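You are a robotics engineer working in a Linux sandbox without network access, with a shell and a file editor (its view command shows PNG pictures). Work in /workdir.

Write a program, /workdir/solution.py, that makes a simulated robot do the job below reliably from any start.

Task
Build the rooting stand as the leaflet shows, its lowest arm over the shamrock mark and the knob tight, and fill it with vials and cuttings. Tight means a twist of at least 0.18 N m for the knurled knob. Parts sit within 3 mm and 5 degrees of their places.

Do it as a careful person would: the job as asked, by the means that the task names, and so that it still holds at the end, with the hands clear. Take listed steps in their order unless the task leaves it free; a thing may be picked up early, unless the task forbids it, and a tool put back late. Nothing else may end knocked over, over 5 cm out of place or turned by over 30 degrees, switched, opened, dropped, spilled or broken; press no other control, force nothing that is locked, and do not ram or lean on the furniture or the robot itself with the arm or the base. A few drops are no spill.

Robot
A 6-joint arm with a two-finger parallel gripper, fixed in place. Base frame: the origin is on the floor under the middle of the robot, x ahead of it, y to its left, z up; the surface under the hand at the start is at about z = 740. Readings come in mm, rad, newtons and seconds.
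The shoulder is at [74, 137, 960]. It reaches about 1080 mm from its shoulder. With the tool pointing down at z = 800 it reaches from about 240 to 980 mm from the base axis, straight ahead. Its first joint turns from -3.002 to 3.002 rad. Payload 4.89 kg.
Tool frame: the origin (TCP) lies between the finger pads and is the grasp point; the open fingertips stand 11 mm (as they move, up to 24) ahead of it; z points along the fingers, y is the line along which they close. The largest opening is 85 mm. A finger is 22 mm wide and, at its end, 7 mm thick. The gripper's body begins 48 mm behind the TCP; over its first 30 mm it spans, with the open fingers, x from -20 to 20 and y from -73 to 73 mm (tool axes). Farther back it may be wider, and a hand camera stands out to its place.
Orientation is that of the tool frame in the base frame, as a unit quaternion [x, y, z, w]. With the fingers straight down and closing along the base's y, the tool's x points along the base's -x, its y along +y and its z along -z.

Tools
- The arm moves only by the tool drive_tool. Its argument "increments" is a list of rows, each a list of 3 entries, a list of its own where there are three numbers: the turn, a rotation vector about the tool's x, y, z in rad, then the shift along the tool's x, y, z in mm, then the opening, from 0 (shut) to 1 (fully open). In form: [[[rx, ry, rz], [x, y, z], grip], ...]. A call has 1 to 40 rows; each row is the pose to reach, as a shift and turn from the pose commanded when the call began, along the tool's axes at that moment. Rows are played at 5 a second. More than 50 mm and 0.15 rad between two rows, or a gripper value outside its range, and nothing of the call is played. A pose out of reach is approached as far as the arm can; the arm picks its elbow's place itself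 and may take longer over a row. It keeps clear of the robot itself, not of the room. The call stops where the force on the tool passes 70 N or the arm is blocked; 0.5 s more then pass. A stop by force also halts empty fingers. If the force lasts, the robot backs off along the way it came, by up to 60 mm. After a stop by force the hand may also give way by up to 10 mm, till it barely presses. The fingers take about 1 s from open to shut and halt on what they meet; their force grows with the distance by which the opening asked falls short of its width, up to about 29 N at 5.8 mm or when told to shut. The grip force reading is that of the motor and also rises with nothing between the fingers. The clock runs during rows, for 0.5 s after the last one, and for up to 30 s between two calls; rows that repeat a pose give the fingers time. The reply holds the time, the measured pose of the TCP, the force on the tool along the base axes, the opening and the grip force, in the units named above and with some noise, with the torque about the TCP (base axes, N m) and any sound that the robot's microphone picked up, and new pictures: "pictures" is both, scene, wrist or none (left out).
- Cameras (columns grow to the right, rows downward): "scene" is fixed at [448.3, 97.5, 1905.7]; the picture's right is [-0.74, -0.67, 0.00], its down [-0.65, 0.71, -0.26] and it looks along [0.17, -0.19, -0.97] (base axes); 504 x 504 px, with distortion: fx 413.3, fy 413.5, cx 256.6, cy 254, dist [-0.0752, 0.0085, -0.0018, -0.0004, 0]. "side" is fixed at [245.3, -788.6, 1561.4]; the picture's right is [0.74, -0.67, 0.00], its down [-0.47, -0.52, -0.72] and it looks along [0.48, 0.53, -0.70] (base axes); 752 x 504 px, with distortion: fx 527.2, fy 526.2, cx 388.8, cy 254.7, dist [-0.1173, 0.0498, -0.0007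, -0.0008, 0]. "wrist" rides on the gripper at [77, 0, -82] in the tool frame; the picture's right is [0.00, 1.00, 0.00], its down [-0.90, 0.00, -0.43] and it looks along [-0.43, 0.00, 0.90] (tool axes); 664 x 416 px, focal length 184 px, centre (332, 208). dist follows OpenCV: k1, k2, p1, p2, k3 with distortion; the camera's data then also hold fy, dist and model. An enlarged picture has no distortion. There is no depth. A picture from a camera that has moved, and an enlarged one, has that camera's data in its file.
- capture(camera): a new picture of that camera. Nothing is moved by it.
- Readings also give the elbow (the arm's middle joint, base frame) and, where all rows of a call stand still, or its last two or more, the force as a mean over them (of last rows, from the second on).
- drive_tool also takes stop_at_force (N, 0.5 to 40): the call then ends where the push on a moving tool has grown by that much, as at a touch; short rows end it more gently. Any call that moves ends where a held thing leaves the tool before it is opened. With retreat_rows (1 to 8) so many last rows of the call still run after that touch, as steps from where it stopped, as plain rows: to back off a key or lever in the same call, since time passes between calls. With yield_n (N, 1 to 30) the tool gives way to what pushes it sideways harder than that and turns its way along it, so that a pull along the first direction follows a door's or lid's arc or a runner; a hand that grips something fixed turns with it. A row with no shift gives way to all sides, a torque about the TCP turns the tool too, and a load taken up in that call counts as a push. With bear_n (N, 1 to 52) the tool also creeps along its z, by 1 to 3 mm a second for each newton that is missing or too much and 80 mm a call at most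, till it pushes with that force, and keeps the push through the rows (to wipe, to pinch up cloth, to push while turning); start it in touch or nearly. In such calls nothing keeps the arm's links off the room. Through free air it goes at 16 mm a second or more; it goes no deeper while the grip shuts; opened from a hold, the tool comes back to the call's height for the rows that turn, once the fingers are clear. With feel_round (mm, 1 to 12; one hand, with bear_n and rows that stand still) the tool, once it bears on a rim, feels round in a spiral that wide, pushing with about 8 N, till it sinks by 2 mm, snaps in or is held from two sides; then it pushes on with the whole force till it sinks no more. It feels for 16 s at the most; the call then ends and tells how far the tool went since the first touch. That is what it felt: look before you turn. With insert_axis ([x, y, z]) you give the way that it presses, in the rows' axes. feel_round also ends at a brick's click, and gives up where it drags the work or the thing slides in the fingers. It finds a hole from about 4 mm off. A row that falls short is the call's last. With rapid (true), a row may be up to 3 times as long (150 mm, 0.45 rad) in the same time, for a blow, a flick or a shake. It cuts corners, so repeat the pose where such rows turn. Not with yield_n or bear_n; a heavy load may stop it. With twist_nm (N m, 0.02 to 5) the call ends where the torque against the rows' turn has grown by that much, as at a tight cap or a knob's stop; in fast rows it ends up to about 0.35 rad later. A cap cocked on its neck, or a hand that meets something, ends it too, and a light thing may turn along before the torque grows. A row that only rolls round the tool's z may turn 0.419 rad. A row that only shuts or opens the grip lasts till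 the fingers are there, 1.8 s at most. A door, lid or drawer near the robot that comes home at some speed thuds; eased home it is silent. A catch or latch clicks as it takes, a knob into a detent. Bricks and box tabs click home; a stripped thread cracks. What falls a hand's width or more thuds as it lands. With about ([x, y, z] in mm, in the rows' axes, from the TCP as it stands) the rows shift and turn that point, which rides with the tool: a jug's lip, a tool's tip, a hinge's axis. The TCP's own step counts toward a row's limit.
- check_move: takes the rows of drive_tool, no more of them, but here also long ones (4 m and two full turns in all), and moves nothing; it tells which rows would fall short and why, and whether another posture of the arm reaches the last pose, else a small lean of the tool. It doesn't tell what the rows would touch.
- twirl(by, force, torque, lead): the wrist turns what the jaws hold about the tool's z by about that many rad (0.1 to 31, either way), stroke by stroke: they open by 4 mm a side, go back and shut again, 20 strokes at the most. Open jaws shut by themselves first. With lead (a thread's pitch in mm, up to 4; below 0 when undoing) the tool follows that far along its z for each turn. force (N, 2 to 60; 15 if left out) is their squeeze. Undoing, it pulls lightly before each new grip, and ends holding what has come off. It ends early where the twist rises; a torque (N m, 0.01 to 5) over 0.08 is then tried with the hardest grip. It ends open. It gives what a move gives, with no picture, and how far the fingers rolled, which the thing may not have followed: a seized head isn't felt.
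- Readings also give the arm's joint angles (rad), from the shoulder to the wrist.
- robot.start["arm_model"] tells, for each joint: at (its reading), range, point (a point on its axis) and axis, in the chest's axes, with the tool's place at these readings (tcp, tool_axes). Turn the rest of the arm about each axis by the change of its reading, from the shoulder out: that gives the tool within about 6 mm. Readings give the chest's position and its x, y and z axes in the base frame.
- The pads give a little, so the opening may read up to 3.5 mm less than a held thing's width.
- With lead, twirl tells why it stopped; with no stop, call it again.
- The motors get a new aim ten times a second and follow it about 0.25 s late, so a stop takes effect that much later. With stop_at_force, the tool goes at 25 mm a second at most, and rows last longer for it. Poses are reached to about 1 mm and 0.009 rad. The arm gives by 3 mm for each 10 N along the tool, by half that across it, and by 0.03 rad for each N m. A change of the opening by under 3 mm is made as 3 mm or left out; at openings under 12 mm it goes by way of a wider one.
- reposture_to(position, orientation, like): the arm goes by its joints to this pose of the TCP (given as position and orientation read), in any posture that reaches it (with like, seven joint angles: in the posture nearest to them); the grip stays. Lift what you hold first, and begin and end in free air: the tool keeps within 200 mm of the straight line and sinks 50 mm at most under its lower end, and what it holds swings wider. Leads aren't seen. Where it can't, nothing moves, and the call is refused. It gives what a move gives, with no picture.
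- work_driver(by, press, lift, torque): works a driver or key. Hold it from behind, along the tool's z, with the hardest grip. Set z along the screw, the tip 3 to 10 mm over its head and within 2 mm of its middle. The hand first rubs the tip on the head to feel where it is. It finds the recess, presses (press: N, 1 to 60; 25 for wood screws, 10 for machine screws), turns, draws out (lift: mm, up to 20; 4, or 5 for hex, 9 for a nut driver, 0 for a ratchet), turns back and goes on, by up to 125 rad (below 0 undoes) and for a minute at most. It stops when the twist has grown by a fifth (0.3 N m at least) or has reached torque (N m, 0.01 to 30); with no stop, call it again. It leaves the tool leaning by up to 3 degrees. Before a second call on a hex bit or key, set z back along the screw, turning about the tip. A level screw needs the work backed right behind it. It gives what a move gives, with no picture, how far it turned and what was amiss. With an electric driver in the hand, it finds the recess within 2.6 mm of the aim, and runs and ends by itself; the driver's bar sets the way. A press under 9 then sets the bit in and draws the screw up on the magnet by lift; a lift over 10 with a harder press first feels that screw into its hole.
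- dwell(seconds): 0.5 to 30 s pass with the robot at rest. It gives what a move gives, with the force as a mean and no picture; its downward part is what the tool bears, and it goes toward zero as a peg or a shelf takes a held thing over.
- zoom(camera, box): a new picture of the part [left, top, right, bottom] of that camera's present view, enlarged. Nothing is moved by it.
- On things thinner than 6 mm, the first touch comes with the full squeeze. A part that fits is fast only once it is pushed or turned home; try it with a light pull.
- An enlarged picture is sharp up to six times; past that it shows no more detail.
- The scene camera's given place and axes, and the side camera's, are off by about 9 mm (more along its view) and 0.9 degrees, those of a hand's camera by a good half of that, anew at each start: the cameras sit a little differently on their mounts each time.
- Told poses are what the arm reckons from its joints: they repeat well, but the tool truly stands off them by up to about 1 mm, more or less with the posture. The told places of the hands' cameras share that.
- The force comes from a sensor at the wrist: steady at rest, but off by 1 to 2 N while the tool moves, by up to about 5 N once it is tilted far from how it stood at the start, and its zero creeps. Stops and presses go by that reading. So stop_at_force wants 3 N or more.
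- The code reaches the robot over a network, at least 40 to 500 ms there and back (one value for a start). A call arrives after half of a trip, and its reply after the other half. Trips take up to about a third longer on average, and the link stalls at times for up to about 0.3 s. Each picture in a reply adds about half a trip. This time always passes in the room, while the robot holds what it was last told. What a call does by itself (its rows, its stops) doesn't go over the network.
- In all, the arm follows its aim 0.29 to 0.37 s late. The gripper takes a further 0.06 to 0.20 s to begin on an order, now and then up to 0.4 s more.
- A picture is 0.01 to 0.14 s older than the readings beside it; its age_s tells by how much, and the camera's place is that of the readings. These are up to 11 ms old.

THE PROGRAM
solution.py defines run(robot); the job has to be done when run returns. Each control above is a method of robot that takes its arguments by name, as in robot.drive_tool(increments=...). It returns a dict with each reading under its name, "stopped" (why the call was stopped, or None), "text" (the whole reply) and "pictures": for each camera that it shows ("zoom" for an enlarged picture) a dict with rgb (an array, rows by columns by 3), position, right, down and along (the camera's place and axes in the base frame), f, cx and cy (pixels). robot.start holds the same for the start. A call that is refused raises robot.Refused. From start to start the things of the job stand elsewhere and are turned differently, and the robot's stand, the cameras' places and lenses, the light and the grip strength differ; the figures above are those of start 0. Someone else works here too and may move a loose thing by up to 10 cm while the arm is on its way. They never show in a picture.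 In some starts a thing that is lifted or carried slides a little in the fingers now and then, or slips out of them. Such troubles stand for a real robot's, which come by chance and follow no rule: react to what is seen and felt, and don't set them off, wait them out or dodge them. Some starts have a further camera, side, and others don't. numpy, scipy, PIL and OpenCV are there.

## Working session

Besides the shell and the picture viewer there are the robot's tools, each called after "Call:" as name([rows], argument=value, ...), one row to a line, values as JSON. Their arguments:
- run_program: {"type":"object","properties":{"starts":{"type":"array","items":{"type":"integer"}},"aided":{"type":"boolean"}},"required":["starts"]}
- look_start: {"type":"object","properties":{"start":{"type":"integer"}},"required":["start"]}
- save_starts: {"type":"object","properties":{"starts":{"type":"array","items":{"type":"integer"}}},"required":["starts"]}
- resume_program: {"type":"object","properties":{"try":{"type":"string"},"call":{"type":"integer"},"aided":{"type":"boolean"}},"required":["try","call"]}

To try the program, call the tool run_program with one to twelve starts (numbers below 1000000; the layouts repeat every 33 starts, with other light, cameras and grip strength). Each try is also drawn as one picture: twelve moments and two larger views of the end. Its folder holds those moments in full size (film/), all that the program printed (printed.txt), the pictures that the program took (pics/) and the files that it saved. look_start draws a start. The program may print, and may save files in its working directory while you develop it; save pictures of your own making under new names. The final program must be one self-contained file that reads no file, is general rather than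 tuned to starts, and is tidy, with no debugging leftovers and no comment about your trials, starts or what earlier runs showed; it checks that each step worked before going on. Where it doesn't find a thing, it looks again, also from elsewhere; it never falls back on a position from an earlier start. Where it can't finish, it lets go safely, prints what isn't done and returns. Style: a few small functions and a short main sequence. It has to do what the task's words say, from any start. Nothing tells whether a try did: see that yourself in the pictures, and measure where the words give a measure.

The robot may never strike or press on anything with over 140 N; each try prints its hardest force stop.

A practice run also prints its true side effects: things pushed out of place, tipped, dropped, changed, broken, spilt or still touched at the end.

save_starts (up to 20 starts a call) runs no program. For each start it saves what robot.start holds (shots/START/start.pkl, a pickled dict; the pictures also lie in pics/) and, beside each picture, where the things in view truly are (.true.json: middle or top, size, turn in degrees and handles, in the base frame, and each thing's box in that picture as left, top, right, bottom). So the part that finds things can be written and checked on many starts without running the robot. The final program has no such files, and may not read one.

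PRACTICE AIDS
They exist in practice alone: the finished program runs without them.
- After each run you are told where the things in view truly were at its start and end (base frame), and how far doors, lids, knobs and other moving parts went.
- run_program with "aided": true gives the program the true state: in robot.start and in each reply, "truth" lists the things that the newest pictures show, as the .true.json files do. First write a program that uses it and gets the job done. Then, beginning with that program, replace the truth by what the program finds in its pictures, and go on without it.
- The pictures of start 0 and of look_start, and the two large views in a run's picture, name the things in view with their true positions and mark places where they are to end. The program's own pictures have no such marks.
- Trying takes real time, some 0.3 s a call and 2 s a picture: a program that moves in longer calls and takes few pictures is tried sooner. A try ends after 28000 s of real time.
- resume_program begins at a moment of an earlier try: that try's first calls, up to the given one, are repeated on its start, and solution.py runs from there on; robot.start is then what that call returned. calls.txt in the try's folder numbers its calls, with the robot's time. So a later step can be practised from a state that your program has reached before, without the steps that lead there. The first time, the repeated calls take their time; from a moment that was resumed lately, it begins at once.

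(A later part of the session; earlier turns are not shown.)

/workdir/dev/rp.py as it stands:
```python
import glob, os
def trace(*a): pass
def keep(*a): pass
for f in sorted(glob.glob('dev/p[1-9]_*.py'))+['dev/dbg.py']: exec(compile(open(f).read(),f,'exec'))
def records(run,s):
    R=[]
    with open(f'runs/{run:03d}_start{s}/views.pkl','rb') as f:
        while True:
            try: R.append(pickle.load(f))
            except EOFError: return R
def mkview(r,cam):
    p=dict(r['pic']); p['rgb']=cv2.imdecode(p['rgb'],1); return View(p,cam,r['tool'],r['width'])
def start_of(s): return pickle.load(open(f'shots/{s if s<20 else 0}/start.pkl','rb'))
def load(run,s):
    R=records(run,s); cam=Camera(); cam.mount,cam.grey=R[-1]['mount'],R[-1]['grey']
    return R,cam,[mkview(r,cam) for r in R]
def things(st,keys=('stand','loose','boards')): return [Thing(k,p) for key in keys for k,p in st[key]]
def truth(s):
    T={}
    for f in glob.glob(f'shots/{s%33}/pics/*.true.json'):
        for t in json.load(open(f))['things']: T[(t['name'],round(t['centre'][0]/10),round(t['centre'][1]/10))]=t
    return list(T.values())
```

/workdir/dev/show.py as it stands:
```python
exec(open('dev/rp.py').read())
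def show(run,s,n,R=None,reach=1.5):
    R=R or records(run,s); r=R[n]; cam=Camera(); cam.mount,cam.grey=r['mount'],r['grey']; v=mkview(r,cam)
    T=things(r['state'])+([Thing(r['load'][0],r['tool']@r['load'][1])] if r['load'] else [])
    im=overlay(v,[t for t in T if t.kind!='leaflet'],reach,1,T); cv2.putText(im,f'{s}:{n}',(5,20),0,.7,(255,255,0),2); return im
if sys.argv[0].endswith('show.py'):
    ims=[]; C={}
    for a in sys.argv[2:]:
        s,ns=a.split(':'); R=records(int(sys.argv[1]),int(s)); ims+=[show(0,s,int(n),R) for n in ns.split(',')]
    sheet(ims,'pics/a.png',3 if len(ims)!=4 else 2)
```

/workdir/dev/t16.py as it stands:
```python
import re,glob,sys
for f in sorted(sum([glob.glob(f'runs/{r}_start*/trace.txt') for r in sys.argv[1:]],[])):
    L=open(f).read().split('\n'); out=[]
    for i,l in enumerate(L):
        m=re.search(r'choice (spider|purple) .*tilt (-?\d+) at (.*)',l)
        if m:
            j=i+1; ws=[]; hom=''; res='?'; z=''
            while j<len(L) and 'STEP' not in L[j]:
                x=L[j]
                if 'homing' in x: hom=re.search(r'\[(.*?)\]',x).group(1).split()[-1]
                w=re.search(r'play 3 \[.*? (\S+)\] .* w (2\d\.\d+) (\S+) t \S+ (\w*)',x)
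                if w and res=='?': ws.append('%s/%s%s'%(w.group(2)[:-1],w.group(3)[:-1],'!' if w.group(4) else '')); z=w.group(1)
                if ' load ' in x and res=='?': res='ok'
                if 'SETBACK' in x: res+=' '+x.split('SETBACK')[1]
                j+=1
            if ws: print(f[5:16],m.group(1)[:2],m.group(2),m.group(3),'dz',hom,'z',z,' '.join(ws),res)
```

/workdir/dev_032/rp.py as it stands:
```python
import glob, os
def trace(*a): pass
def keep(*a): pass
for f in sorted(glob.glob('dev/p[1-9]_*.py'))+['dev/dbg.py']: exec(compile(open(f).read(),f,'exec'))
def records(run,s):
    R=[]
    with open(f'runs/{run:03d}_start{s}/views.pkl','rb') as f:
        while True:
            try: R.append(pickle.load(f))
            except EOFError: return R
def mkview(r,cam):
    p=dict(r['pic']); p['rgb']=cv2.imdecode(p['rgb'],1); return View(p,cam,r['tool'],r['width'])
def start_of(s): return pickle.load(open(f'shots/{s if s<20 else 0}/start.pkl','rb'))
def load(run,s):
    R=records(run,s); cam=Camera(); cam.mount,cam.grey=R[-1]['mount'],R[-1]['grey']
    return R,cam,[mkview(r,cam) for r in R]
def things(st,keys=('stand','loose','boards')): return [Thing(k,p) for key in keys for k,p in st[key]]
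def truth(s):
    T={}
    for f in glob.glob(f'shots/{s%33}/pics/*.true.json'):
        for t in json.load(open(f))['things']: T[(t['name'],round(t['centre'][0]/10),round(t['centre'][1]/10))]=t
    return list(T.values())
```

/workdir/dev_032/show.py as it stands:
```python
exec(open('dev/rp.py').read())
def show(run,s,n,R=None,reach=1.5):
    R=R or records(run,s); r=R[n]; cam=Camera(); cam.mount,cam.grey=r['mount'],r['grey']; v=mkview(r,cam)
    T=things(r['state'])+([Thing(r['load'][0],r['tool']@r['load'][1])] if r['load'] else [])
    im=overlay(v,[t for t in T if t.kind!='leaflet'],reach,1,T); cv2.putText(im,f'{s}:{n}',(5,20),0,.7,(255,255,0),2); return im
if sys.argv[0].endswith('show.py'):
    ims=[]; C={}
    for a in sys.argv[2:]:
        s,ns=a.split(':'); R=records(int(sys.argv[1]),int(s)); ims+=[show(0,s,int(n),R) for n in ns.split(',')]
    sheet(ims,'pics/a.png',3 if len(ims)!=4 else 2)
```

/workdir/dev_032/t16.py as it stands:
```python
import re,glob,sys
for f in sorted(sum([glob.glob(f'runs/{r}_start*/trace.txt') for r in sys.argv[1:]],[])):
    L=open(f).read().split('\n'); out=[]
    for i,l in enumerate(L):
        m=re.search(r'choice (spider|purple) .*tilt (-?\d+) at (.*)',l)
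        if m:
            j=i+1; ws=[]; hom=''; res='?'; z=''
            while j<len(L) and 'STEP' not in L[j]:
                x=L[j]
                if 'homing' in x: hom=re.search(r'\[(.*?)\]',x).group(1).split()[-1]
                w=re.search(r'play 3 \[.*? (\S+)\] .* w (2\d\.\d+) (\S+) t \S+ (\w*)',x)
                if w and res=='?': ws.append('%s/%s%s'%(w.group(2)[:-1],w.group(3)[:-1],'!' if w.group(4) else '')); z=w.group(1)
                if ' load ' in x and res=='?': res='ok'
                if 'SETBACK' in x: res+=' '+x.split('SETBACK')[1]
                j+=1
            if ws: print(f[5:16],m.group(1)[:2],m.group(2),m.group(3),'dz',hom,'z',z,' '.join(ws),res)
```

Call:
run_program(starts=[3,12,13,8,15,2,18,19,4,0,9,1])

```text
start 3: the program ran to its end; ended at 1557 s after 599 calls; force stops 0; side effects: none; picture: runs/033_start3/film.png
truly, at the start (base frame, mm): marble foot middle [503.0, 463.0, 838.0], turned -49.0 degrees; foot collar middle [159.0, 453.0, 746.0], turned -124.0 degrees; long sleeve middle [385.0, 422.0, 760.0], turned 149.0 degrees; oak arm middle [30.0, 601.0, 746.0], turned -130.0 degrees; spacer ring middle [146.0, 718.0, 748.0], turned 144.0 degrees; oak arm middle [304.0, 787.0, 746.0], turned 151.0 degrees; spacer ring middle [151.0, 627.0, 748.0], turned 130.0 degrees; oak arm middle [9.0, 795.0, 746.0], turned -23.0 degrees; spacer ring middle [66.0, 467.0, 748.0], turned 161.0 degrees; oak arm middle [389.0, 593.0, 746.0], turned -43.0 degrees; top washer middle [301.0, 681.0, 744.0], turned 80.0 degrees; blue vial middle [532.0, 246.0, 776.0], turned 120.0 degrees; spider plantlet middle [800.0, 584.0, 753.0], turned -9.0 degrees; blue vial middle [632.0, 147.0, 776.0], turned 10.0 degrees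; purple cutting middle [658.0, 384.0, 770.0], turned 48.0 degrees; blue vial middle [460.0, 329.0, 776.0], turned 109.0 degrees
truly, at the end (base frame, mm): marble foot middle [503.0, 463.0, 838.0], turned -49.0 degrees; foot collar middle [504.0, 463.0, 772.0], turned -122.0 degrees; long sleeve middle [503.0, 464.0, 798.0], turned 137.0 degrees; oak arm middle [475.0, 439.0, 824.0], turned -139.0 degrees; spacer ring middle [503.0, 464.0, 866.0], turned 137.0 degrees; oak arm middle [531.0, 488.0, 880.0], turned 41.0 degrees; spacer ring middle [503.0, 464.0, 838.0], turned 129.0 degrees; oak arm middle [528.0, 436.0, 852.0], turned -49.0 degrees; spacer ring middle [504.0, 464.0, 894.0], turned 136.0 degrees; oak arm middle [479.0, 492.0, 908.0], turned 131.0 degrees; top washer middle [504.0, 463.0, 918.0], turned 53.0 degrees; blue vial middle [553.0, 407.0, 834.0], turned 155.0 degrees; spider plantlet middle [556.0, 514.0, 914.0], turned 25.0 degrees; blue vial middle [559.0, 514.0, 862.0], turned 41.0 degrees; purple cutting middle [456.0, 518.0, 942.0], turned -79.0 degrees; blue vial middle [455.0, 520.0, 890.0], turned 144.0 degrees
twist 0.26 6
The stand is built and filled.

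start 12: the program ran to its end; ended at 1488 s after 647 calls; force stops 0; side effects: none; picture: runs/033_start12/film.png
truly, at the start (base frame, mm): marble foot middle [635.0, 230.0, 838.0], turned -90.0 degrees; foot collar middle [478.0, 289.0, 746.0], turned 166.0 degrees; long sleeve middle [681.0, 351.0, 760.0], turned -73.0 degrees; oak arm middle [352.0, 525.0, 746.0], turned 107.0 degrees; spacer ring middle [597.0, 447.0, 748.0], turned -61.0 degrees; oak arm middle [724.0, 466.0, 746.0], turned 3.0 degrees; spacer ring middle [848.0, 489.0, 748.0], turned -152.0 degrees; oak arm middle [575.0, 678.0, 746.0], turned 168.0 degrees; spacer ring middle [573.0, 536.0, 748.0], turned 157.0 degrees; oak arm middle [926.0, 550.0, 746.0], turned 5.0 degrees; top washer middle [726.0, 696.0, 744.0], turned -21.0 degrees; blue vial middle [415.0, 121.0, 776.0], turned -118.0 degrees; spider plantlet middle [764.0, 105.0, 753.0], turned -99.0 degrees; blue vial middle [766.0, 191.0, 776.0], turned 145.0 degrees; purple cutting middle [567.0, -189.0, 756.0], turned 89.0 degrees; blue vial middle [528.0, -220.0, 776.0], turned 46.0 degrees
truly, at the end (base frame, mm): marble foot middle [635.0, 230.0, 838.0], turned -90.0 degrees; foot collar middle [635.0, 231.0, 772.0], turned 129.0 degrees; long sleeve middle [635.0, 230.0, 798.0], turned -91.0 degrees; oak arm middle [598.0, 230.0, 824.0], turned 180.0 degrees; spacer ring middle [636.0, 230.0, 838.0], turned -84.0 degrees; oak arm middle [635.0, 193.0, 852.0], turned -90.0 degrees; spacer ring middle [635.0, 231.0, 866.0], turned -165.0 degrees; oak arm middle [672.0, 231.0, 880.0], turned 0.0 degrees; spacer ring middle [635.0, 230.0, 894.0], turned 127.0 degrees; oak arm middle [635.0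, 268.0, 908.0], turned 91.0 degrees; top washer middle [634.0, 230.0, 918.0], turned -42.0 degrees; blue vial middle [634.0, 305.0, 890.0], turned -140.0 degrees; spider plantlet middle [707.0, 232.0, 914.0], turned -13.0 degrees; blue vial middle [710.0, 231.0, 862.0], turned -166.0 degrees; purple cutting middle [638.0, 156.0, 886.0], turned 37.0 degrees; blue vial middle [635.0, 155.0, 834.0], turned 91.0 degrees
2 arm it slipped out
4 arm it slipped out
twist 0.26 5
17 spider the grip is not free after all
The stand is built and filled.

start 13: the program ran to its end; ended at 1280 s after 549 calls; force stops 0; side effects: none; picture: runs/033_start13/film.png
truly, at the start (base frame, mm): marble foot middle [388.0, 520.0, 838.0], turned -51.0 degrees; foot collar middle [372.0, 356.0, 746.0], turned -41.0 degrees; long sleeve middle [473.0, 632.0, 760.0], turned -48.0 degrees; oak arm middle [200.0, 546.0, 746.0], turned -134.0 degrees; spacer ring middle [296.0, 684.0, 748.0], turned 12.0 degrees; oak arm middle [59.0, 733.0, 746.0], turned -48.0 degrees; spacer ring middle [359.0, 904.0, 748.0], turned 41.0 degrees; oak arm middle [168.0, 757.0, 746.0], turned -23.0 degrees; spacer ring middle [307.0, 801.0, 748.0], turned -149.0 degrees; oak arm middle [208.0, 870.0, 746.0], turned 143.0 degrees; top washer middle [429.0, 669.0, 744.0], turned -89.0 degrees; blue vial middle [386.0, 271.0, 776.0], turned 44.0 degrees; spider plantlet middle [490.0, 215.0, 753.0], turned 5.0 degrees; blue vial middle [688.0, 455.0, 776.0], turned -29.0 degrees; purple cutting middle [804.0, 587.0, 757.0], turned 172.0 degrees; blue vial middle [353.0, 228.0, 776.0], turned -47.0 degrees
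truly, at the end (base frame, mm): marble foot middle [388.0, 520.0, 838.0], turned -51.0 degrees; foot collar middle [389.0, 520.0, 772.0], turned -35.0 degrees; long sleeve middle [388.0, 519.0, 798.0], turned -40.0 degrees; oak arm middle [360.0, 496.0, 824.0], turned -141.0 degrees; spacer ring middle [389.0, 520.0, 838.0], turned 24.0 degrees; oak arm middle [412.0, 491.0, 852.0], turned -51.0 degrees; spacer ring middle [388.0, 520.0, 894.0], turned 25.0 degrees; oak arm middle [417.0, 543.0, 880.0], turned 39.0 degrees; spacer ring middle [389.0, 521.0, 866.0], turned -159.0 degrees; oak arm middle [365.0, 549.0, 908.0], turned 129.0 degrees; top washer middle [389.0, 519.0, 918.0], turned -108.0 degrees; blue vial middle [331.0, 473.0, 806.0], turned -100.0 degrees; spider plantlet middle [333.0, 475.0, 858.0], turned -107.0 degrees; blue vial middle [436.0, 462.0, 834.0], turned -47.0 degrees; purple cutting middle [-28.0, 553.0, 757.0], turned -87.0 degrees; blue vial middle [342.0, 579.0, 890.0], turned -48.0 degrees
twist 0.28 6
17 spider the grip is not free after all
18 purple the fingers are empty
18 purple the grip is not free after all
18 purple the fingers are empty
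18 purple the grip is not free after all
18 purple the grip is not free after all
18 purple the fingers are empty
18 purple the grip is not free after all
18 purple the grip is not free after all
Stopped, as purple: the grip is not free after all. Not done: purple.

start 8: the program ran to its end; ended at 1586 s after 659 calls; force stops 0; side effects: none; picture: runs/033_start8/film.png
truly, at the start (base frame, mm): marble foot middle [592.0, 187.0, 838.0], turned -91.0 degrees; foot collar middle [722.0, 244.0, 746.0], turned -50.0 degrees; long sleeve middle [808.0, 548.0, 760.0], turned -154.0 degrees; oak arm middle [348.0, 417.0, 746.0], turned 146.0 degrees; spacer ring middle [562.0, 635.0, 748.0], turned -11.0 degrees; oak arm middle [669.0, 366.0, 746.0], turned -164.0 degrees; spacer ring middle [498.0, 329.0, 748.0], turned -78.0 degrees; oak arm middle [479.0, 452.0, 746.0], turned -1.0 degrees; spacer ring middle [579.0, 476.0, 748.0], turned -177.0 degrees; oak arm middle [678.0, 522.0, 746.0], turned 82.0 degrees; top washer middle [680.0, 693.0, 744.0], turned 112.0 degrees; blue vial middle [772.0, 4.0, 776.0], turned 45.0 degrees; spider plantlet middle [477.0, 186.0, 754.0], turned -70.0 degrees; blue vial middle [625.0, -260.0, 776.0], turned -149.0 degrees; purple cutting middle [674.0, -298.0, 753.0], turned 118.0 degrees; blue vial middle [415.0, -39.0, 776.0], turned -31.0 degrees
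truly, at the end (base frame, mm): marble foot middle [592.0, 187.0, 838.0], turned -91.0 degrees; foot collar middle [591.0, 187.0, 772.0], turned -70.0 degrees; long sleeve middle [592.0, 187.0, 798.0], turned -160.0 degrees; oak arm middle [591.0, 150.0, 852.0], turned -92.0 degrees; spacer ring middle [592.0, 187.0, 838.0], turned -13.0 degrees; oak arm middle [593.0, 224.0, 908.0], turned 88.0 degrees; spacer ring middle [592.0, 187.0, 866.0], turned -78.0 degrees; oak arm middle [555.0, 188.0, 824.0], turned 179.0 degrees; spacer ring middle [591.0, 187.0, 894.0], turned 156.0 degrees; oak arm middle [629.0, 186.0, 880.0], turned -1.0 degrees; top washer middle [593.0, 187.0, 918.0], turned 169.0 degrees; blue vial middle [667.0, 185.0, 862.0], turned 29.0 degrees; spider plantlet middle [667.0, 187.0, 914.0], turned -37.0 degrees; blue vial middle [590.0, 113.0, 834.0], turned -137.0 degrees; purple cutting middle [592.0, 115.0, 886.0], turned 36.0 degrees; blue vial middle [594.0, 261.0, 890.0], turned -39.0 degrees
1 sleeve things are not where they were
twist 0.26 5
17 spider the fingers are empty
17 spider the grip is not free after all
17 spider the grip is not free after all
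17 spider the fingers are empty
17 spider the grip is not free after all
18 purple things are not where they were
The stand is built and filled.

start 15: the program ran to its end; ended at 1504 s after 633 calls; force stops 0; side effects: none; picture: runs/033_start15/film.png
truly, at the start (base frame, mm): marble foot middle [617.0, 104.0, 838.0], turned -88.0 degrees; foot collar middle [493.0, 93.0, 746.0], turned -37.0 degrees; long sleeve middle [583.0, 395.0, 760.0], turned -138.0 degrees; oak arm middle [466.0, 244.0, 746.0], turned 100.0 degrees; spacer ring middle [652.0, 564.0, 748.0], turned -118.0 degrees; oak arm middle [588.0, 286.0, 746.0], turned 3.0 degrees; spacer ring middle [371.0, 245.0, 748.0], turned 172.0 degrees; oak arm middle [953.0, 421.0, 746.0], turned 63.0 degrees; spacer ring middle [733.0, 116.0, 748.0], turned -94.0 degrees; oak arm middle [786.0, 476.0, 746.0], turned -161.0 degrees; top washer middle [579.0, 454.0, 744.0], turned 96.0 degrees; blue vial middle [838.0, -166.0, 776.0], turned 148.0 degrees; spider plantlet middle [326.0, -61.0, 753.0], turned 99.0 degrees; blue vial middle [410.0, -249.0, 776.0], turned 63.0 degrees; purple cutting middle [732.0, 75.0, 756.0], turned 29.0 degrees; blue vial middle [763.0, -344.0, 776.0], turned 134.0 degrees
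truly, at the end (base frame, mm): marble foot middle [617.0, 104.0, 838.0], turned -88.0 degrees; foot collar middle [617.0, 104.0, 772.0], turned -11.0 degrees; long sleeve middle [617.0, 104.0, 798.0], turned -132.0 degrees; oak arm middle [579.0, 102.0, 824.0], turned -178.0 degrees; spacer ring middle [617.0, 104.0, 866.0], turned -145.0 degrees; oak arm middle [619.0, 67.0, 852.0], turned -88.0 degrees; spacer ring middle [618.0, 104.0, 838.0], turned 151.0 degrees; oak arm middle [616.0, 142.0, 908.0], turned 92.0 degrees; spacer ring middle [616.0, 104.0, 894.0], turned -104.0 degrees; oak arm middle [654.0, 105.0, 880.0], turned 2.0 degrees; top washer middle [617.0, 103.0, 918.0], turned 109.0 degrees; blue vial middle [620.0, 29.0, 834.0], turned 161.0 degrees; spider plantlet middle [541.0, 104.0, 858.0], turned -24.0 degrees; blue vial middle [542.0, 101.0, 806.0], turned 20.0 degrees; purple cutting middle [614.0, 180.0, 942.0], turned 125.0 degrees; blue vial middle [692.0, 106.0, 862.0], turned 137.0 degrees
twist 0.28 6
15 spider the grip is not free after all
The stand is built and filled.

start 2: the program ran to its end; ended at 1397 s after 614 calls; force stops 0; side effects: none; picture: runs/033_start2/film.png
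truly, at the start (base frame, mm): marble foot middle [428.0, 19.0, 838.0], turned 81.0 degrees; foot collar middle [459.0, 218.0, 746.0], turned 21.0 degrees; long sleeve middle [778.0, 168.0, 760.0], turned 93.0 degrees; oak arm middle [547.0, 422.0, 746.0], turned -91.0 degrees; spacer ring middle [694.0, 108.0, 748.0], turned 58.0 degrees; oak arm middle [612.0, 450.0, 746.0], turned -87.0 degrees; spacer ring middle [639.0, 193.0, 748.0], turned 4.0 degrees; oak arm middle [447.0, 370.0, 746.0], turned 113.0 degrees; spacer ring middle [808.0, 444.0, 748.0], turned -91.0 degrees; oak arm middle [723.0, 329.0, 746.0], turned 64.0 degrees; top washer middle [639.0, 143.0, 744.0], turned 178.0 degrees; blue vial middle [737.0, -438.0, 776.0], turned -9.0 degrees; spider plantlet middle [864.0, -446.0, 753.0], turned 113.0 degrees; blue vial middle [441.0, -396.0, 776.0], turned 66.0 degrees; purple cutting middle [533.0, 70.0, 753.0], turned 41.0 degrees; blue vial middle [734.0, -60.0, 776.0], turned 130.0 degrees
truly, at the end (base frame, mm): marble foot middle [428.0, 19.0, 838.0], turned 81.0 degrees; foot collar middle [428.0, 19.0, 772.0], turned -35.0 degrees; long sleeve middle [428.0, 19.0, 798.0], turned 113.0 degrees; oak arm middle [434.0, 56.0, 852.0], turned 81.0 degrees; spacer ring middle [428.0, 19.0, 894.0], turned 83.0 degrees; oak arm middle [465.0, 14.0, 824.0], turned -9.0 degrees; spacer ring middle [427.0, 19.0, 838.0], turned 2.0 degrees; oak arm middle [422.0, -18.0, 908.0], turned -99.0 degrees; spacer ring middle [428.0, 19.0, 866.0], turned 23.0 degrees; oak arm middle [391.0, 25.0, 880.0], turned 171.0 degrees; top washer middle [428.0, 19.0, 918.0], turned -175.0 degrees; blue vial middle [502.0, 8.0, 806.0], turned 5.0 degrees;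 spider plantlet middle [354.0, 33.0, 914.0], turned -44.0 degrees; blue vial middle [440.0, 92.0, 834.0], turned 13.0 degrees; purple cutting middle [418.0, -52.0, 942.0], turned 65.0 degrees; blue vial middle [354.0, 31.0, 862.0], turned -83.0 degrees
8 arm it slipped out
8 arm it slipped out
8 arm it did not go home
twist 0.27 13
The stand is built and filled.

start 18: the program ran to its end; ended at 2207 s after 898 calls; force stops 0; side effects: none; picture: runs/033_start18/film.png
truly, at the start (base frame, mm): marble foot middle [515.0, 567.0, 838.0], turned 44.0 degrees; foot collar middle [375.0, 361.0, 746.0], turned 75.0 degrees; long sleeve middle [345.0, 804.0, 760.0], turned -143.0 degrees; oak arm middle [277.0, 629.0, 746.0], turned 73.0 degrees; spacer ring middle [105.0, 875.0, 748.0], turned 30.0 degrees; oak arm middle [191.0, 527.0, 746.0], turned -132.0 degrees; spacer ring middle [307.0, 497.0, 748.0], turned -71.0 degrees; oak arm middle [124.0, 760.0, 746.0], turned -57.0 degrees; spacer ring middle [334.0, 562.0, 748.0], turned -134.0 degrees; oak arm middle [340.0, 949.0, 746.0], turned 77.0 degrees; top washer middle [665.0, 495.0, 744.0], turned -2.0 degrees; blue vial middle [875.0, 273.0, 776.0], turned 34.0 degrees; spider plantlet middle [693.0, 121.0, 754.0], turned 61.0 degrees; blue vial middle [392.0, 463.0, 776.0], turned -13.0 degrees; purple cutting middle [686.0, 521.0, 753.0], turned -125.0 degrees; blue vial middle [674.0, 77.0, 776.0], turned -91.0 degrees
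truly, at the end (base frame, mm): marble foot middle [515.0, 567.0, 838.0], turned 44.0 degrees; foot collar middle [515.0, 567.0, 772.0], turned 69.0 degrees; long sleeve middle [515.0, 568.0, 798.0], turned -92.0 degrees; oak arm middle [541.0, 593.0, 852.0], turned 44.0 degrees; spacer ring middle [515.0, 568.0, 838.0], turned 25.0 degrees; oak arm middle [489.0, 594.0, 880.0], turned 134.0 degrees; spacer ring middle [515.0, 567.0, 894.0], turned -73.0 degrees; oak arm middle [541.0, 540.0, 824.0], turned -46.0 degrees; spacer ring middle [514.0, 567.0, 866.0], turned -116.0 degrees; oak arm middle [488.0, 541.0, 908.0], turned -137.0 degrees; top washer middle [515.0, 567.0, 918.0], turned -17.0 degrees; blue vial middle [568.0, 514.0, 806.0], turned 97.0 degrees; spider plantlet middle [465.0, 621.0, 914.0], turned -136.0 degrees; blue vial middle [462.0, 621.0, 862.0], turned 12.0 degrees; purple cutting middle [464.0, 514.0, 942.0], turned -50.0 degrees; blue vial middle [568.0, 620.0, 834.0], turned -113.0 degrees
6 arm things are not where they were
6 arm it slipped out
twist 0.31 12
14 vial the stand is not to be seen
18 purple none is to be seen or reached
18 purple none is to be seen or reached
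18 purple none is to be seen or reached
18 purple none is to be seen or reached
18 purple none is to be seen or reached
18 purple none is to be seen or reached
18 purple none is to be seen or reached
18 purple none is to be seen or reached
18 purple none is to be seen or reached
18 purple none is to be seen or reached
18 purple none is to be seen or reached
Stopped, as purple: none is to be seen or reached. Not done: purple.

start 19: the program ran to its end; ended at 1365 s after 593 calls; force stops 0; side effects: none; picture: runs/033_start19/film.png
truly, at the start (base frame, mm): marble foot middle [662.0, -449.0, 838.0], turned 3.0 degrees; foot collar middle [804.0, -218.0, 746.0], turned -139.0 degrees; long sleeve middle [767.0, -140.0, 760.0], turned 79.0 degrees; oak arm middle [586.0, -94.0, 746.0], turned -158.0 degrees; spacer ring middle [724.0, 5.0, 748.0], turned 168.0 degrees; oak arm middle [856.0, -89.0, 746.0], turned -59.0 degrees; spacer ring middle [705.0, -258.0, 748.0], turned -87.0 degrees; oak arm middle [1020.0, -312.0, 746.0], turned -99.0 degrees; spacer ring middle [874.0, -263.0, 748.0], turned 54.0 degrees; oak arm middle [954.0, -213.0, 746.0], turned -124.0 degrees; top washer middle [678.0, -199.0, 744.0], turned -36.0 degrees; blue vial middle [502.0, -332.0, 776.0], turned 74.0 degrees; spider plantlet middle [431.0, -468.0, 753.0], turned 145.0 degrees; blue vial middle [541.0, -771.0, 776.0], turned -17.0 degrees; purple cutting middle [217.0, -491.0, 757.0], turned -22.0 degrees; blue vial middle [304.0, -713.0, 776.0], turned 166.0 degrees
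truly, at the end (base frame, mm): marble foot middle [662.0, -449.0, 838.0], turned 3.0 degrees; foot collar middle [662.0, -449.0, 772.0], turned -8.0 degrees; long sleeve middle [662.0, -449.0, 798.0], turned 96.0 degrees; oak arm middle [664.0, -486.0, 824.0], turned -87.0 degrees; spacer ring middle [662.0, -449.0, 838.0], turned 156.0 degrees; oak arm middle [699.0, -447.0, 852.0], turned 4.0 degrees; spacer ring middle [662.0, -450.0, 894.0], turned -18.0 degrees; oak arm middle [624.0, -451.0, 908.0], turned -177.0 degrees; spacer ring middle [661.0, -449.0, 866.0], turned 34.0 degrees; oak arm middle [659.0, -412.0, 880.0], turned 93.0 degrees; top washer middle [661.0, -449.0, 918.0], turned -73.0 degrees; blue vial middle [658.0, -374.0, 862.0], turned 147.0 degrees; spider plantlet middle [668.0, -522.0, 858.0], turned -77.0 degrees; blue vial middle [587.0, -453.0, 890.0], turned 3.0 degrees; purple cutting middle [738.0, -442.0, 886.0], turned 72.0 degrees; blue vial middle [667.0, -524.0, 806.0], turned 65.0 degrees
0 collar the grip is not free after all
0 collar things are not where they were
twist 0.28 6
The stand is built and filled.

start 4: the program ran to its end; ended at 1326 s after 542 calls; force stops 0; side effects: none; picture: runs/033_start4/film.png
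truly, at the start (base frame, mm): marble foot middle [388.0, 552.0, 838.0], turned -54.0 degrees; foot collar middle [244.0, 609.0, 746.0], turned -2.0 degrees; long sleeve middle [221.0, 766.0, 760.0], turned 163.0 degrees; oak arm middle [113.0, 834.0, 746.0], turned -60.0 degrees; spacer ring middle [205.0, 467.0, 748.0], turned -103.0 degrees; oak arm middle [92.0, 592.0, 746.0], turned 94.0 degrees; spacer ring middle [466.0, 664.0, 748.0], turned 80.0 degrees; oak arm middle [226.0, 890.0, 746.0], turned -63.0 degrees; spacer ring middle [265.0, 723.0, 748.0], turned 48.0 degrees; oak arm middle [343.0, 966.0, 746.0], turned 148.0 degrees; top washer middle [191.0, 702.0, 744.0], turned 83.0 degrees; blue vial middle [305.0, 346.0, 776.0], turned 163.0 degrees; spider plantlet middle [282.0, 273.0, 757.0], turned 16.0 degrees; blue vial middle [366.0, 357.0, 776.0], turned 135.0 degrees; purple cutting middle [644.0, 362.0, 770.0], turned -135.0 degrees; blue vial middle [773.0, 215.0, 776.0], turned 156.0 degrees
truly, at the end (base frame, mm): marble foot middle [388.0, 552.0, 838.0], turned -54.0 degrees; foot collar middle [388.0, 552.0, 772.0], turned -22.0 degrees; long sleeve middle [389.0, 552.0, 798.0], turned 176.0 degrees; oak arm middle [410.0, 523.0, 851.0], turned -54.0 degrees; spacer ring middle [388.0, 553.0, 866.0], turned -116.0 degrees; oak arm middle [358.0, 530.0, 824.0], turned -144.0 degrees; spacer ring middle [388.0, 553.0, 895.0], turned 76.0 degrees; oak arm middle [418.0, 575.0, 878.0], turned 36.0 degrees; spacer ring middle [389.0, 553.0, 838.0], turned 53.0 degrees; oak arm middle [393.0, 1047.0, 746.0], turned 158.0 degrees; top washer middle [191.0, 702.0, 744.0], turned 83.0 degrees; blue vial middle [305.0, 346.0, 776.0],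 turned 163.0 degrees; spider plantlet middle [282.0, 273.0, 757.0], turned 16.0 degrees; blue vial middle [366.0, 357.0, 776.0], turned 135.0 degrees; purple cutting middle [644.0, 362.0, 770.0], turned -135.0 degrees; blue vial middle [773.0, 215.0, 776.0], turned 156.0 degrees
8 arm things are not where they were
8 arm none is to be seen or reached
8 arm none is to be seen or reached
8 arm none is to be seen or reached
8 arm none is to be seen or reached
8 arm none is to be seen or reached
8 arm none is to be seen or reached
8 arm none is to be seen or reached
8 arm none is to be seen or reached
8 arm none is to be seen or reached
8 arm none is to be seen or reached
8 arm none is to be seen or reached
Stopped, as arm: none is to be seen or reached. Not done: arm, washer, knob, vial, vial, vial, vial, spider, purple, spider, purple.

start 0: the program ran to its end; ended at 1610 s after 626 calls; force stops 0; side effects: none; picture: runs/033_start0/film.png
truly, at the start (base frame, mm): marble foot middle [727.0, -58.0, 838.0], turned -95.0 degrees; foot collar middle [753.0, 79.0, 746.0], turned -26.0 degrees; long sleeve middle [625.0, 235.0, 760.0], turned -159.0 degrees; oak arm middle [652.0, 379.0, 746.0], turned 49.0 degrees; spacer ring middle [653.0, -199.0, 748.0], turned -139.0 degrees; oak arm middle [651.0, 142.0, 746.0], turned 140.0 degrees; spacer ring middle [883.0, 138.0, 748.0], turned -52.0 degrees; oak arm middle [874.0, 286.0, 746.0], turned -114.0 degrees; spacer ring middle [808.0, 169.0, 748.0], turned 92.0 degrees; oak arm middle [837.0, 417.0, 746.0], turned 165.0 degrees; top washer middle [861.0, 16.0, 744.0], turned -156.0 degrees; blue vial middle [871.0, -42.0, 776.0], turned 21.0 degrees; spider plantlet middle [715.0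, -609.0, 753.0], turned -135.0 degrees; blue vial middle [558.0, -3.0, 776.0], turned -165.0 degrees; purple cutting middle [552.0, -123.0, 754.0], turned 36.0 degrees; blue vial middle [840.0, -181.0, 776.0], turned -146.0 degrees
truly, at the end (base frame, mm): marble foot middle [727.0, -58.0, 838.0], turned -95.0 degrees; foot collar middle [727.0, -59.0, 772.0], turned 48.0 degrees; long sleeve middle [728.0, -58.0, 798.0], turned 158.0 degrees; oak arm middle [690.0, -55.0, 824.0], turned 175.0 degrees; spacer ring middle [726.0, -58.0, 894.0], turned -131.0 degrees; oak arm middle [764.0, -61.0, 880.0], turned -5.0 degrees; spacer ring middle [727.0, -57.0, 866.0], turned -76.0 degrees; oak arm middle [730.0, -21.0, 908.0], turned 85.0 degrees; spacer ring middle [728.0, -58.0, 838.0], turned 69.0 degrees; oak arm middle [724.0, -96.0, 852.0], turned -95.0 degrees; top washer middle [727.0, -58.0, 918.0], turned -162.0 degrees; blue vial middle [801.0, -64.0, 862.0], turned -12.0 degrees; spider plantlet middle [800.0, -61.0, 914.0], turned -35.0 degrees; blue vial middle [721.0, -133.0, 834.0], turned -135.0 degrees; purple cutting middle [723.0, -132.0, 886.0], turned 27.0 degrees; blue vial middle [653.0, -53.0, 806.0], turned 59.0 degrees
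9 washer the grip missed
twist 0.26 5
The stand is built and filled.

start 9: the program ran to its end; ended at 1618 s after 583 calls; force stops 0; side effects: none; picture: runs/033_start9/film.png
truly, at the start (base frame, mm): marble foot middle [376.0, 613.0, 838.0], turned -49.0 degrees; foot collar middle [144.0, 711.0, 746.0], turned 94.0 degrees; long sleeve middle [511.0, 557.0, 760.0], turned -128.0 degrees; oak arm middle [95.0, 873.0, 746.0], turned -105.0 degrees; spacer ring middle [302.0, 861.0, 748.0], turned 42.0 degrees; oak arm middle [-37.0, 665.0, 746.0], turned -157.0 degrees; spacer ring middle [88.0, 662.0, 748.0], turned -44.0 degrees; oak arm middle [148.0, 583.0, 746.0], turned -136.0 degrees; spacer ring middle [495.0, 672.0, 748.0], turned 38.0 degrees; oak arm middle [214.0, 960.0, 746.0], turned -20.0 degrees; top washer middle [266.0, 670.0, 744.0], turned 50.0 degrees; blue vial middle [387.0, 335.0, 776.0], turned 60.0 degrees; spider plantlet middle [164.0, 404.0, 757.0], turned -120.0 degrees; blue vial middle [373.0, 234.0, 776.0], turned 170.0 degrees; purple cutting middle [623.0, 248.0, 757.0], turned 78.0 degrees; blue vial middle [392.0, 772.0, 776.0], turned -72.0 degrees
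truly, at the end (base frame, mm): marble foot middle [376.0, 613.0, 838.0], turned -49.0 degrees; foot collar middle [376.0, 612.0, 772.0], turned 93.0 degrees; long sleeve middle [375.0, 613.0, 798.0], turned -116.0 degrees; oak arm middle [404.0, 637.0, 880.0], turned 41.0 degrees; spacer ring middle [376.0, 613.0, 894.0], turned 25.0 degrees; oak arm middle [348.0, 588.0, 824.0], turned -139.0 degrees; spacer ring middle [375.0, 613.0, 866.0], turned -49.0 degrees; oak arm middle [400.0, 585.0, 852.0], turned -49.0 degrees; spacer ring middle [376.0, 613.0, 838.0], turned 33.0 degrees; oak arm middle [351.0, 641.0, 908.0], turned 130.0 degrees; top washer middle [376.0, 613.0, 918.0], turned 31.0 degrees; blue vial middle [425.0, 557.0, 834.0], turned 28.0 degrees; spider plantlet middle [434.0, 661.0, 914.0], turned 163.0 degrees; blue vial middle [327.0, 670.0, 890.0], turned 172.0 degrees; purple cutting middle [424.0, 554.0, 886.0], turned -123.0 degrees; blue vial middle [432.0, 663.0, 862.0], turned -78.0 degrees
8 arm it slipped out
twist 0.28 5
18 purple the fingers are empty
18 purple the fingers are empty
18 purple the fingers are empty
18 purple the grip is not free after all
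18 purple the fingers are empty
18 purple the fingers are empty
Stopped, as purple: the fingers are empty. Not done: purple.

start 1: the program ran to its end; ended at 1521 s after 646 calls; force stops 0; side effects: none; picture: runs/033_start1/film.png
truly, at the start (base frame, mm): marble foot middle [199.0, 443.0, 838.0], turned 59.0 degrees; foot collar middle [-70.0, 802.0, 746.0], turned -43.0 degrees; long sleeve middle [270.0, 577.0, 760.0], turned -51.0 degrees; oak arm middle [106.0, 772.0, 746.0], turned 134.0 degrees; spacer ring middle [151.0, 678.0, 748.0], turned -129.0 degrees; oak arm middle [36.0, 490.0, 746.0], turned -149.0 degrees; spacer ring middle [283.0, 828.0, 748.0], turned 69.0 degrees; oak arm middle [150.0, 841.0, 746.0], turned -60.0 degrees; spacer ring middle [54.0, 625.0, 748.0], turned 68.0 degrees; oak arm middle [301.0, 964.0, 746.0], turned -161.0 degrees; top washer middle [224.0, 749.0, 744.0], turned -156.0 degrees; blue vial middle [542.0, 185.0, 776.0], turned -3.0 degrees; spider plantlet middle [338.0, 206.0, 754.0], turned 149.0 degrees; blue vial middle [715.0, 416.0, 776.0], turned -77.0 degrees; purple cutting middle [508.0, 477.0, 770.0], turned -124.0 degrees; blue vial middle [383.0, 619.0, 776.0], turned 111.0 degrees
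truly, at the end (base frame, mm): marble foot middle [199.0, 443.0, 838.0], turned 59.0 degrees; foot collar middle [198.0, 443.0, 772.0], turned -60.0 degrees; long sleeve middle [198.0, 443.0, 798.0], turned -60.0 degrees; oak arm middle [218.0, 475.0, 852.0], turned 59.0 degrees; spacer ring middle [199.0, 443.0, 866.0], turned -125.0 degrees; oak arm middle [166.0, 462.0, 880.0], turned 149.0 degrees; spacer ring middle [199.0, 443.0, 894.0], turned -13.0 degrees; oak arm middle [231.0, 423.0, 824.0], turned -32.0 degrees; spacer ring middle [198.0, 444.0, 838.0], turned 66.0 degrees; oak arm middle [179.0, 411.0, 908.0], turned -121.0 degrees; top washer middle [199.0, 443.0, 918.0], turned -165.0 degrees; blue vial middle [135.0, 482.0, 862.0], turned -48.0 degrees; spider plantlet middle [134.0, 479.0, 914.0], turned 116.0 degrees; blue vial middle [263.0, 404.0, 806.0], turned -62.0 degrees; purple cutting middle [235.0, 506.0, 886.0], turned -152.0 degrees; blue vial middle [161.0, 378.0, 890.0], turned 113.0 degrees
8 arm it slipped out
twist 0.26 5
14 vial it did not go home
14 vial it did not go home
18 purple the grip is not free after all
The stand is built and filled.
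```

```bash
cd /workdir; python3 dev/t16.py 033 | grep -v "ok$"; for s in 13 9; do echo == $s; grep -v "  play" runs/033_start$s/trace.txt | sed -n '/STEP 18/,$p' | grep -v "map\|route" | awk '/view/{v=$3; next} {print v, $0}' | cut -c1-150; done
```

```text
033_start13 pu 117 [-23.0, -0.0, 1.0] dz 0.28 z 774.80 25.3/0.2! 25.3/0.3 ok  the fingers are empty
033_start13 pu 63 [-19.0, 0.0, 23.0] dz 4.7 z 773.20 24.0/0.0 24.0/0.1 ok  the fingers are empty
033_start13 pu 72 [-20.0, 0.0, 20.0] dz 7.65 z 775.40 24.0/0.1 24.0/0.1 ok  the fingers are empty
033_start8/ sp 90 [-21.0, 0.0, 13.0] dz -0.48 z 774.30 25.2/0.8 25.2/0.0 ok  the fingers are empty
033_start8/ sp -81 [20.0, 0.0, 17.0] dz 0.98 z 774.20 25.2/0.9! 24.9/0.4 ok  the fingers are empty
033_start9/ pu -72 [14.0, 0.0, 20.0] dz -0.26 z 770.20 24.8/0.0! 24.8/0.1 ok  the fingers are empty
033_start9/ pu 63 [-13.0, 0.0, 23.0] dz -2.04 z 769.30 24.8/0.2 24.8/0.4 ok  the fingers are empty
033_start9/ pu -90 [21.0, 0.0, 13.0] dz -0.83 z 773.30 24.8/0.1 24.8/0.4 ok  the fingers are empty
033_start9/ pu -45 [16.0, 0.0, 27.0] dz 4.28 z 771.20 24.8/0.0 24.8/0.1 ok  the fingers are empty
033_start9/ pu 54 [-15.0, 0.0, 25.0] dz 1.64 z 770.60 24.8/0.1 24.8/0.0 ok  the fingers are empty
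== 13
 2001 STEP 18 purple 0
 2003 choice purple [803.0, 588.0, 754.0] cost 15.14 grip 2.99 place inf tilt 117 at [-23.0, -0.0, 1.0]
136 2006 homing 0.83 0.83 [0.48, -0.81, -0.19] []
137 2008 homing 0.84 0.88 [1.39, -1.3, 0.28] []
138 2015 load 0.03 0.03 [0.38, -0.0, 0.31] [0.0, -0.07, -0.0]
138 2015 SETBACK the fingers are empty
138 2015 STEP 18 purple 1
141 2023 STEP 18 purple 2
141 2026 choice purple [804.0, 591.0, 755.0] cost 15.39 grip 3.25 place inf tilt -117 at [23.0, -0.0, 1.0]
142 2030 homing 0.89 0.88 [0.36, 1.65, 0.05] []
143 2031 homing 0.87 0.87 [-0.02, 1.42, -0.86] []
144 2038 load 0.81 0.81 [-1.22, 0.19, 0.15] [0.09, 0.37, 0.17]
144 2040 put down purple [-13.16, 547.46, 753.47] 0.00
148 2077 STEP 18 purple 3
148 2077 choice purple [-30.0, 552.0, 758.0] cost 0.97 grip 0.86 place 0.10 tilt -72 at [14.0, 0.0, 20.0]
149 2079 homing 0.88 0.89 [0.08, -1.66, -7.6] []
149 2079 SETBACK the grip is not free after all
149 2079 STEP 18 purple 4
149 2080 choice purple [-30.0, 550.0, 750.0] cost 3.58 grip 2.97 place 0.48 tilt 63 at [-19.0, 0.0, 23.0]
150 2084 homing 0.89 0.89 [2.81, 4.21, 1.64] []
151 2086 homing 0.84 0.74 [1.46, 2.57, 4.7] []
152 2091 load 0.00 0.00 [-0.0, -0.0, 0.0] [-0.0, -0.0, 0.0]
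152 2091 SETBACK the fingers are empty
152 2091 STEP 18 purple 5
156 2102 STEP 18 purple 6
156 2102 choice purple [-30.0, 552.0, 759.0] cost 2.56 grip 1.16 place 0.10 tilt -72 at [17.0, 0.0, 20.0]
157 2105 homing 0.90 0.90 [-0.22, -1.52, -6.86] []
157 2105 SETBACK the grip is not free after all
157 2105 STEP 18 purple 7
157 2106 choice purple [-30.0, 551.0, 752.0] cost 3.90 grip 1.66 place 0.15 tilt -81 at [20.0, 0.0, 17.0]
158 2108 homing 0.94 0.94 [0.58, 0.57, -4.24] []
158 2108 SETBACK the grip is not free after all
158 2108 STEP 18 purple 8
158 2109 choice purple [-30.0, 551.0, 747.0] cost 6.01 grip 2.20 place 1.42 tilt 72 at [-20.0, 0.0, 20.0]
159 2113 homing 0.88 0.89 [2.68, 5.83, 1.05] []
160 2115 homing 0.83 0.78 [0.56, 2.13, 7.65] []
161 2121 load 0.00 0.00 [-0.0, -0.0, -0.0] [-0.0, 0.0, -0.0]
161 2121 SETBACK the fingers are empty
161 2121 STEP 18 purple 9
165 2131 STEP 18 purple 10
165 2132 choice purple [-31.0, 554.0, 758.0] cost 3.58 grip 1.66 place 0.15 tilt -81 at [20.0, 0.0, 17.0]
166 2135 homing 0.94 0.94 [0.06, 0.2, -6.11] []
166 2135 SETBACK the grip is not free after all
166 2135 STEP 18 purple 11
166 2136 choice purple [-31.0, 554.0, 752.0] cost 3.52 grip 1.77 place 0.06 tilt -54 at [15.0, 0.0, 25.0]
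167 2138 homing 0.93 0.93 [1.85, -2.45, -1.97] []
167 2138 SETBACK the grip is not free after all
== 9
 2039 STEP 18 purple 0
 2042 choice purple [793.0, 677.0, 754.0] cost 13.58 grip 1.31 place inf tilt 117 at [-17.0, -0.0, 1.0]
139 2049 homing 0.82 0.82 [0.71, 0.99, 0.62] []
140 2051 homing 0.86 0.86 [0.12, -0.42, 1.51] []
141 2059 load 0.91 0.91 [0.32, -0.37, 0.51] [-0.2, 1.28, 0.4]
141 2060 put down purple [593.65, 127.65, 753.47] 0.01
142 2072 load 0.65 0.65 [0.62, 0.4, -0.41] [0.2, 0.13, -0.42]
146 2088 STEP 18 purple 1
146 2088 choice purple [592.0, 146.0, 756.0] cost 0.99 grip 0.86 place 0.10 tilt -72 at [14.0, 0.0, 20.0]
147 2091 homing 0.92 0.93 [-0.89, -0.28, -1.57] []
148 2093 homing 0.89 0.85 [-0.45, 0.13, -0.26] []
149 2100 load 0.14 0.14 [-0.22, -0.03, -0.05] [0.01, -0.01, -0.02]
149 2100 SETBACK the fingers are empty
149 2100 STEP 18 purple 2
153 2115 STEP 18 purple 3
153 2116 choice purple [591.0, 146.0, 757.0] cost 1.88 grip 1.33 place 0.53 tilt 63 at [-13.0, 0.0, 23.0]
154 2121 homing 0.88 0.88 [0.82, -0.71, -3.23] []
155 2123 homing 0.88 0.91 [-0.08, 0.02, -2.04] []
156 2131 load 0.04 0.04 [-0.79, 0.0, -0.9] [-0.0, -0.8, -0.0]
156 2131 SETBACK the fingers are empty
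156 2131 STEP 18 purple 4
160 2144 STEP 18 purple 5
160 2144 choice purple [590.0, 147.0, 756.0] cost 2.93 grip 1.82 place 0.39 tilt -90 at [21.0, 0.0, 13.0]
161 2147 homing 0.94 0.94 [-0.81, 0.48, -1.8] []
162 2149 homing 0.89 0.88 [0.26, 0.57, -0.83] []
163 2155 load 0.06 0.06 [2.3, -0.02, 1.03] [0.0, -0.26, -0.02]
163 2155 SETBACK the fingers are empty
163 2155 STEP 18 purple 6
167 2168 STEP 18 purple 7
167 2169 choice purple [589.0, 149.0, 755.0] cost 3.04 grip 1.66 place 0.14 tilt -81 at [20.0, 0.0, 17.0]
168 2172 homing 0.93 0.92 [-0.2, -0.07, -5.13] []
168 2172 SETBACK the grip is not free after all
168 2172 STEP 18 purple 8
168 2173 choice purple [589.0, 149.0, 750.0] cost 4.56 grip 3.42 place 0.04 tilt -45 at [16.0, 0.0, 27.0]
169 2175 homing 0.96 0.96 [-1.59, -3.2, 0.63] []
170 2177 homing 0.85 0.86 [0.26, 0.15, 4.28] []
171 2181 load 0.20 0.20 [-1.87, 0.02, -1.22] [-0.02, -0.49, 0.02]
171 2181 SETBACK the fingers are empty
171 2181 STEP 18 purple 9
175 2193 STEP 18 purple 10
175 2194 choice purple [590.0, 149.0, 754.0] cost 4.14 grip 2.03 place 0.12 tilt 54 at [-15.0, 0.0, 25.0]
176 2198 homing 0.90 0.91 [0.65, -2.63, -1.07] []
177 2200 homing 0.88 0.92 [-1.04, -1.15, 1.64] []
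178 2205 load 0.00 0.00 [-0.0, 0.0, 0.0] [0.0, 0.0, 0.0]
178 2205 SETBACK the fingers are empty
178 2205 STEP 18 purple 11
```

```bash
cd /workdir && python3 dev/show.py 33 13:149,150,151,152,157,161 9:147,148,149
```

```text
(no output)
```

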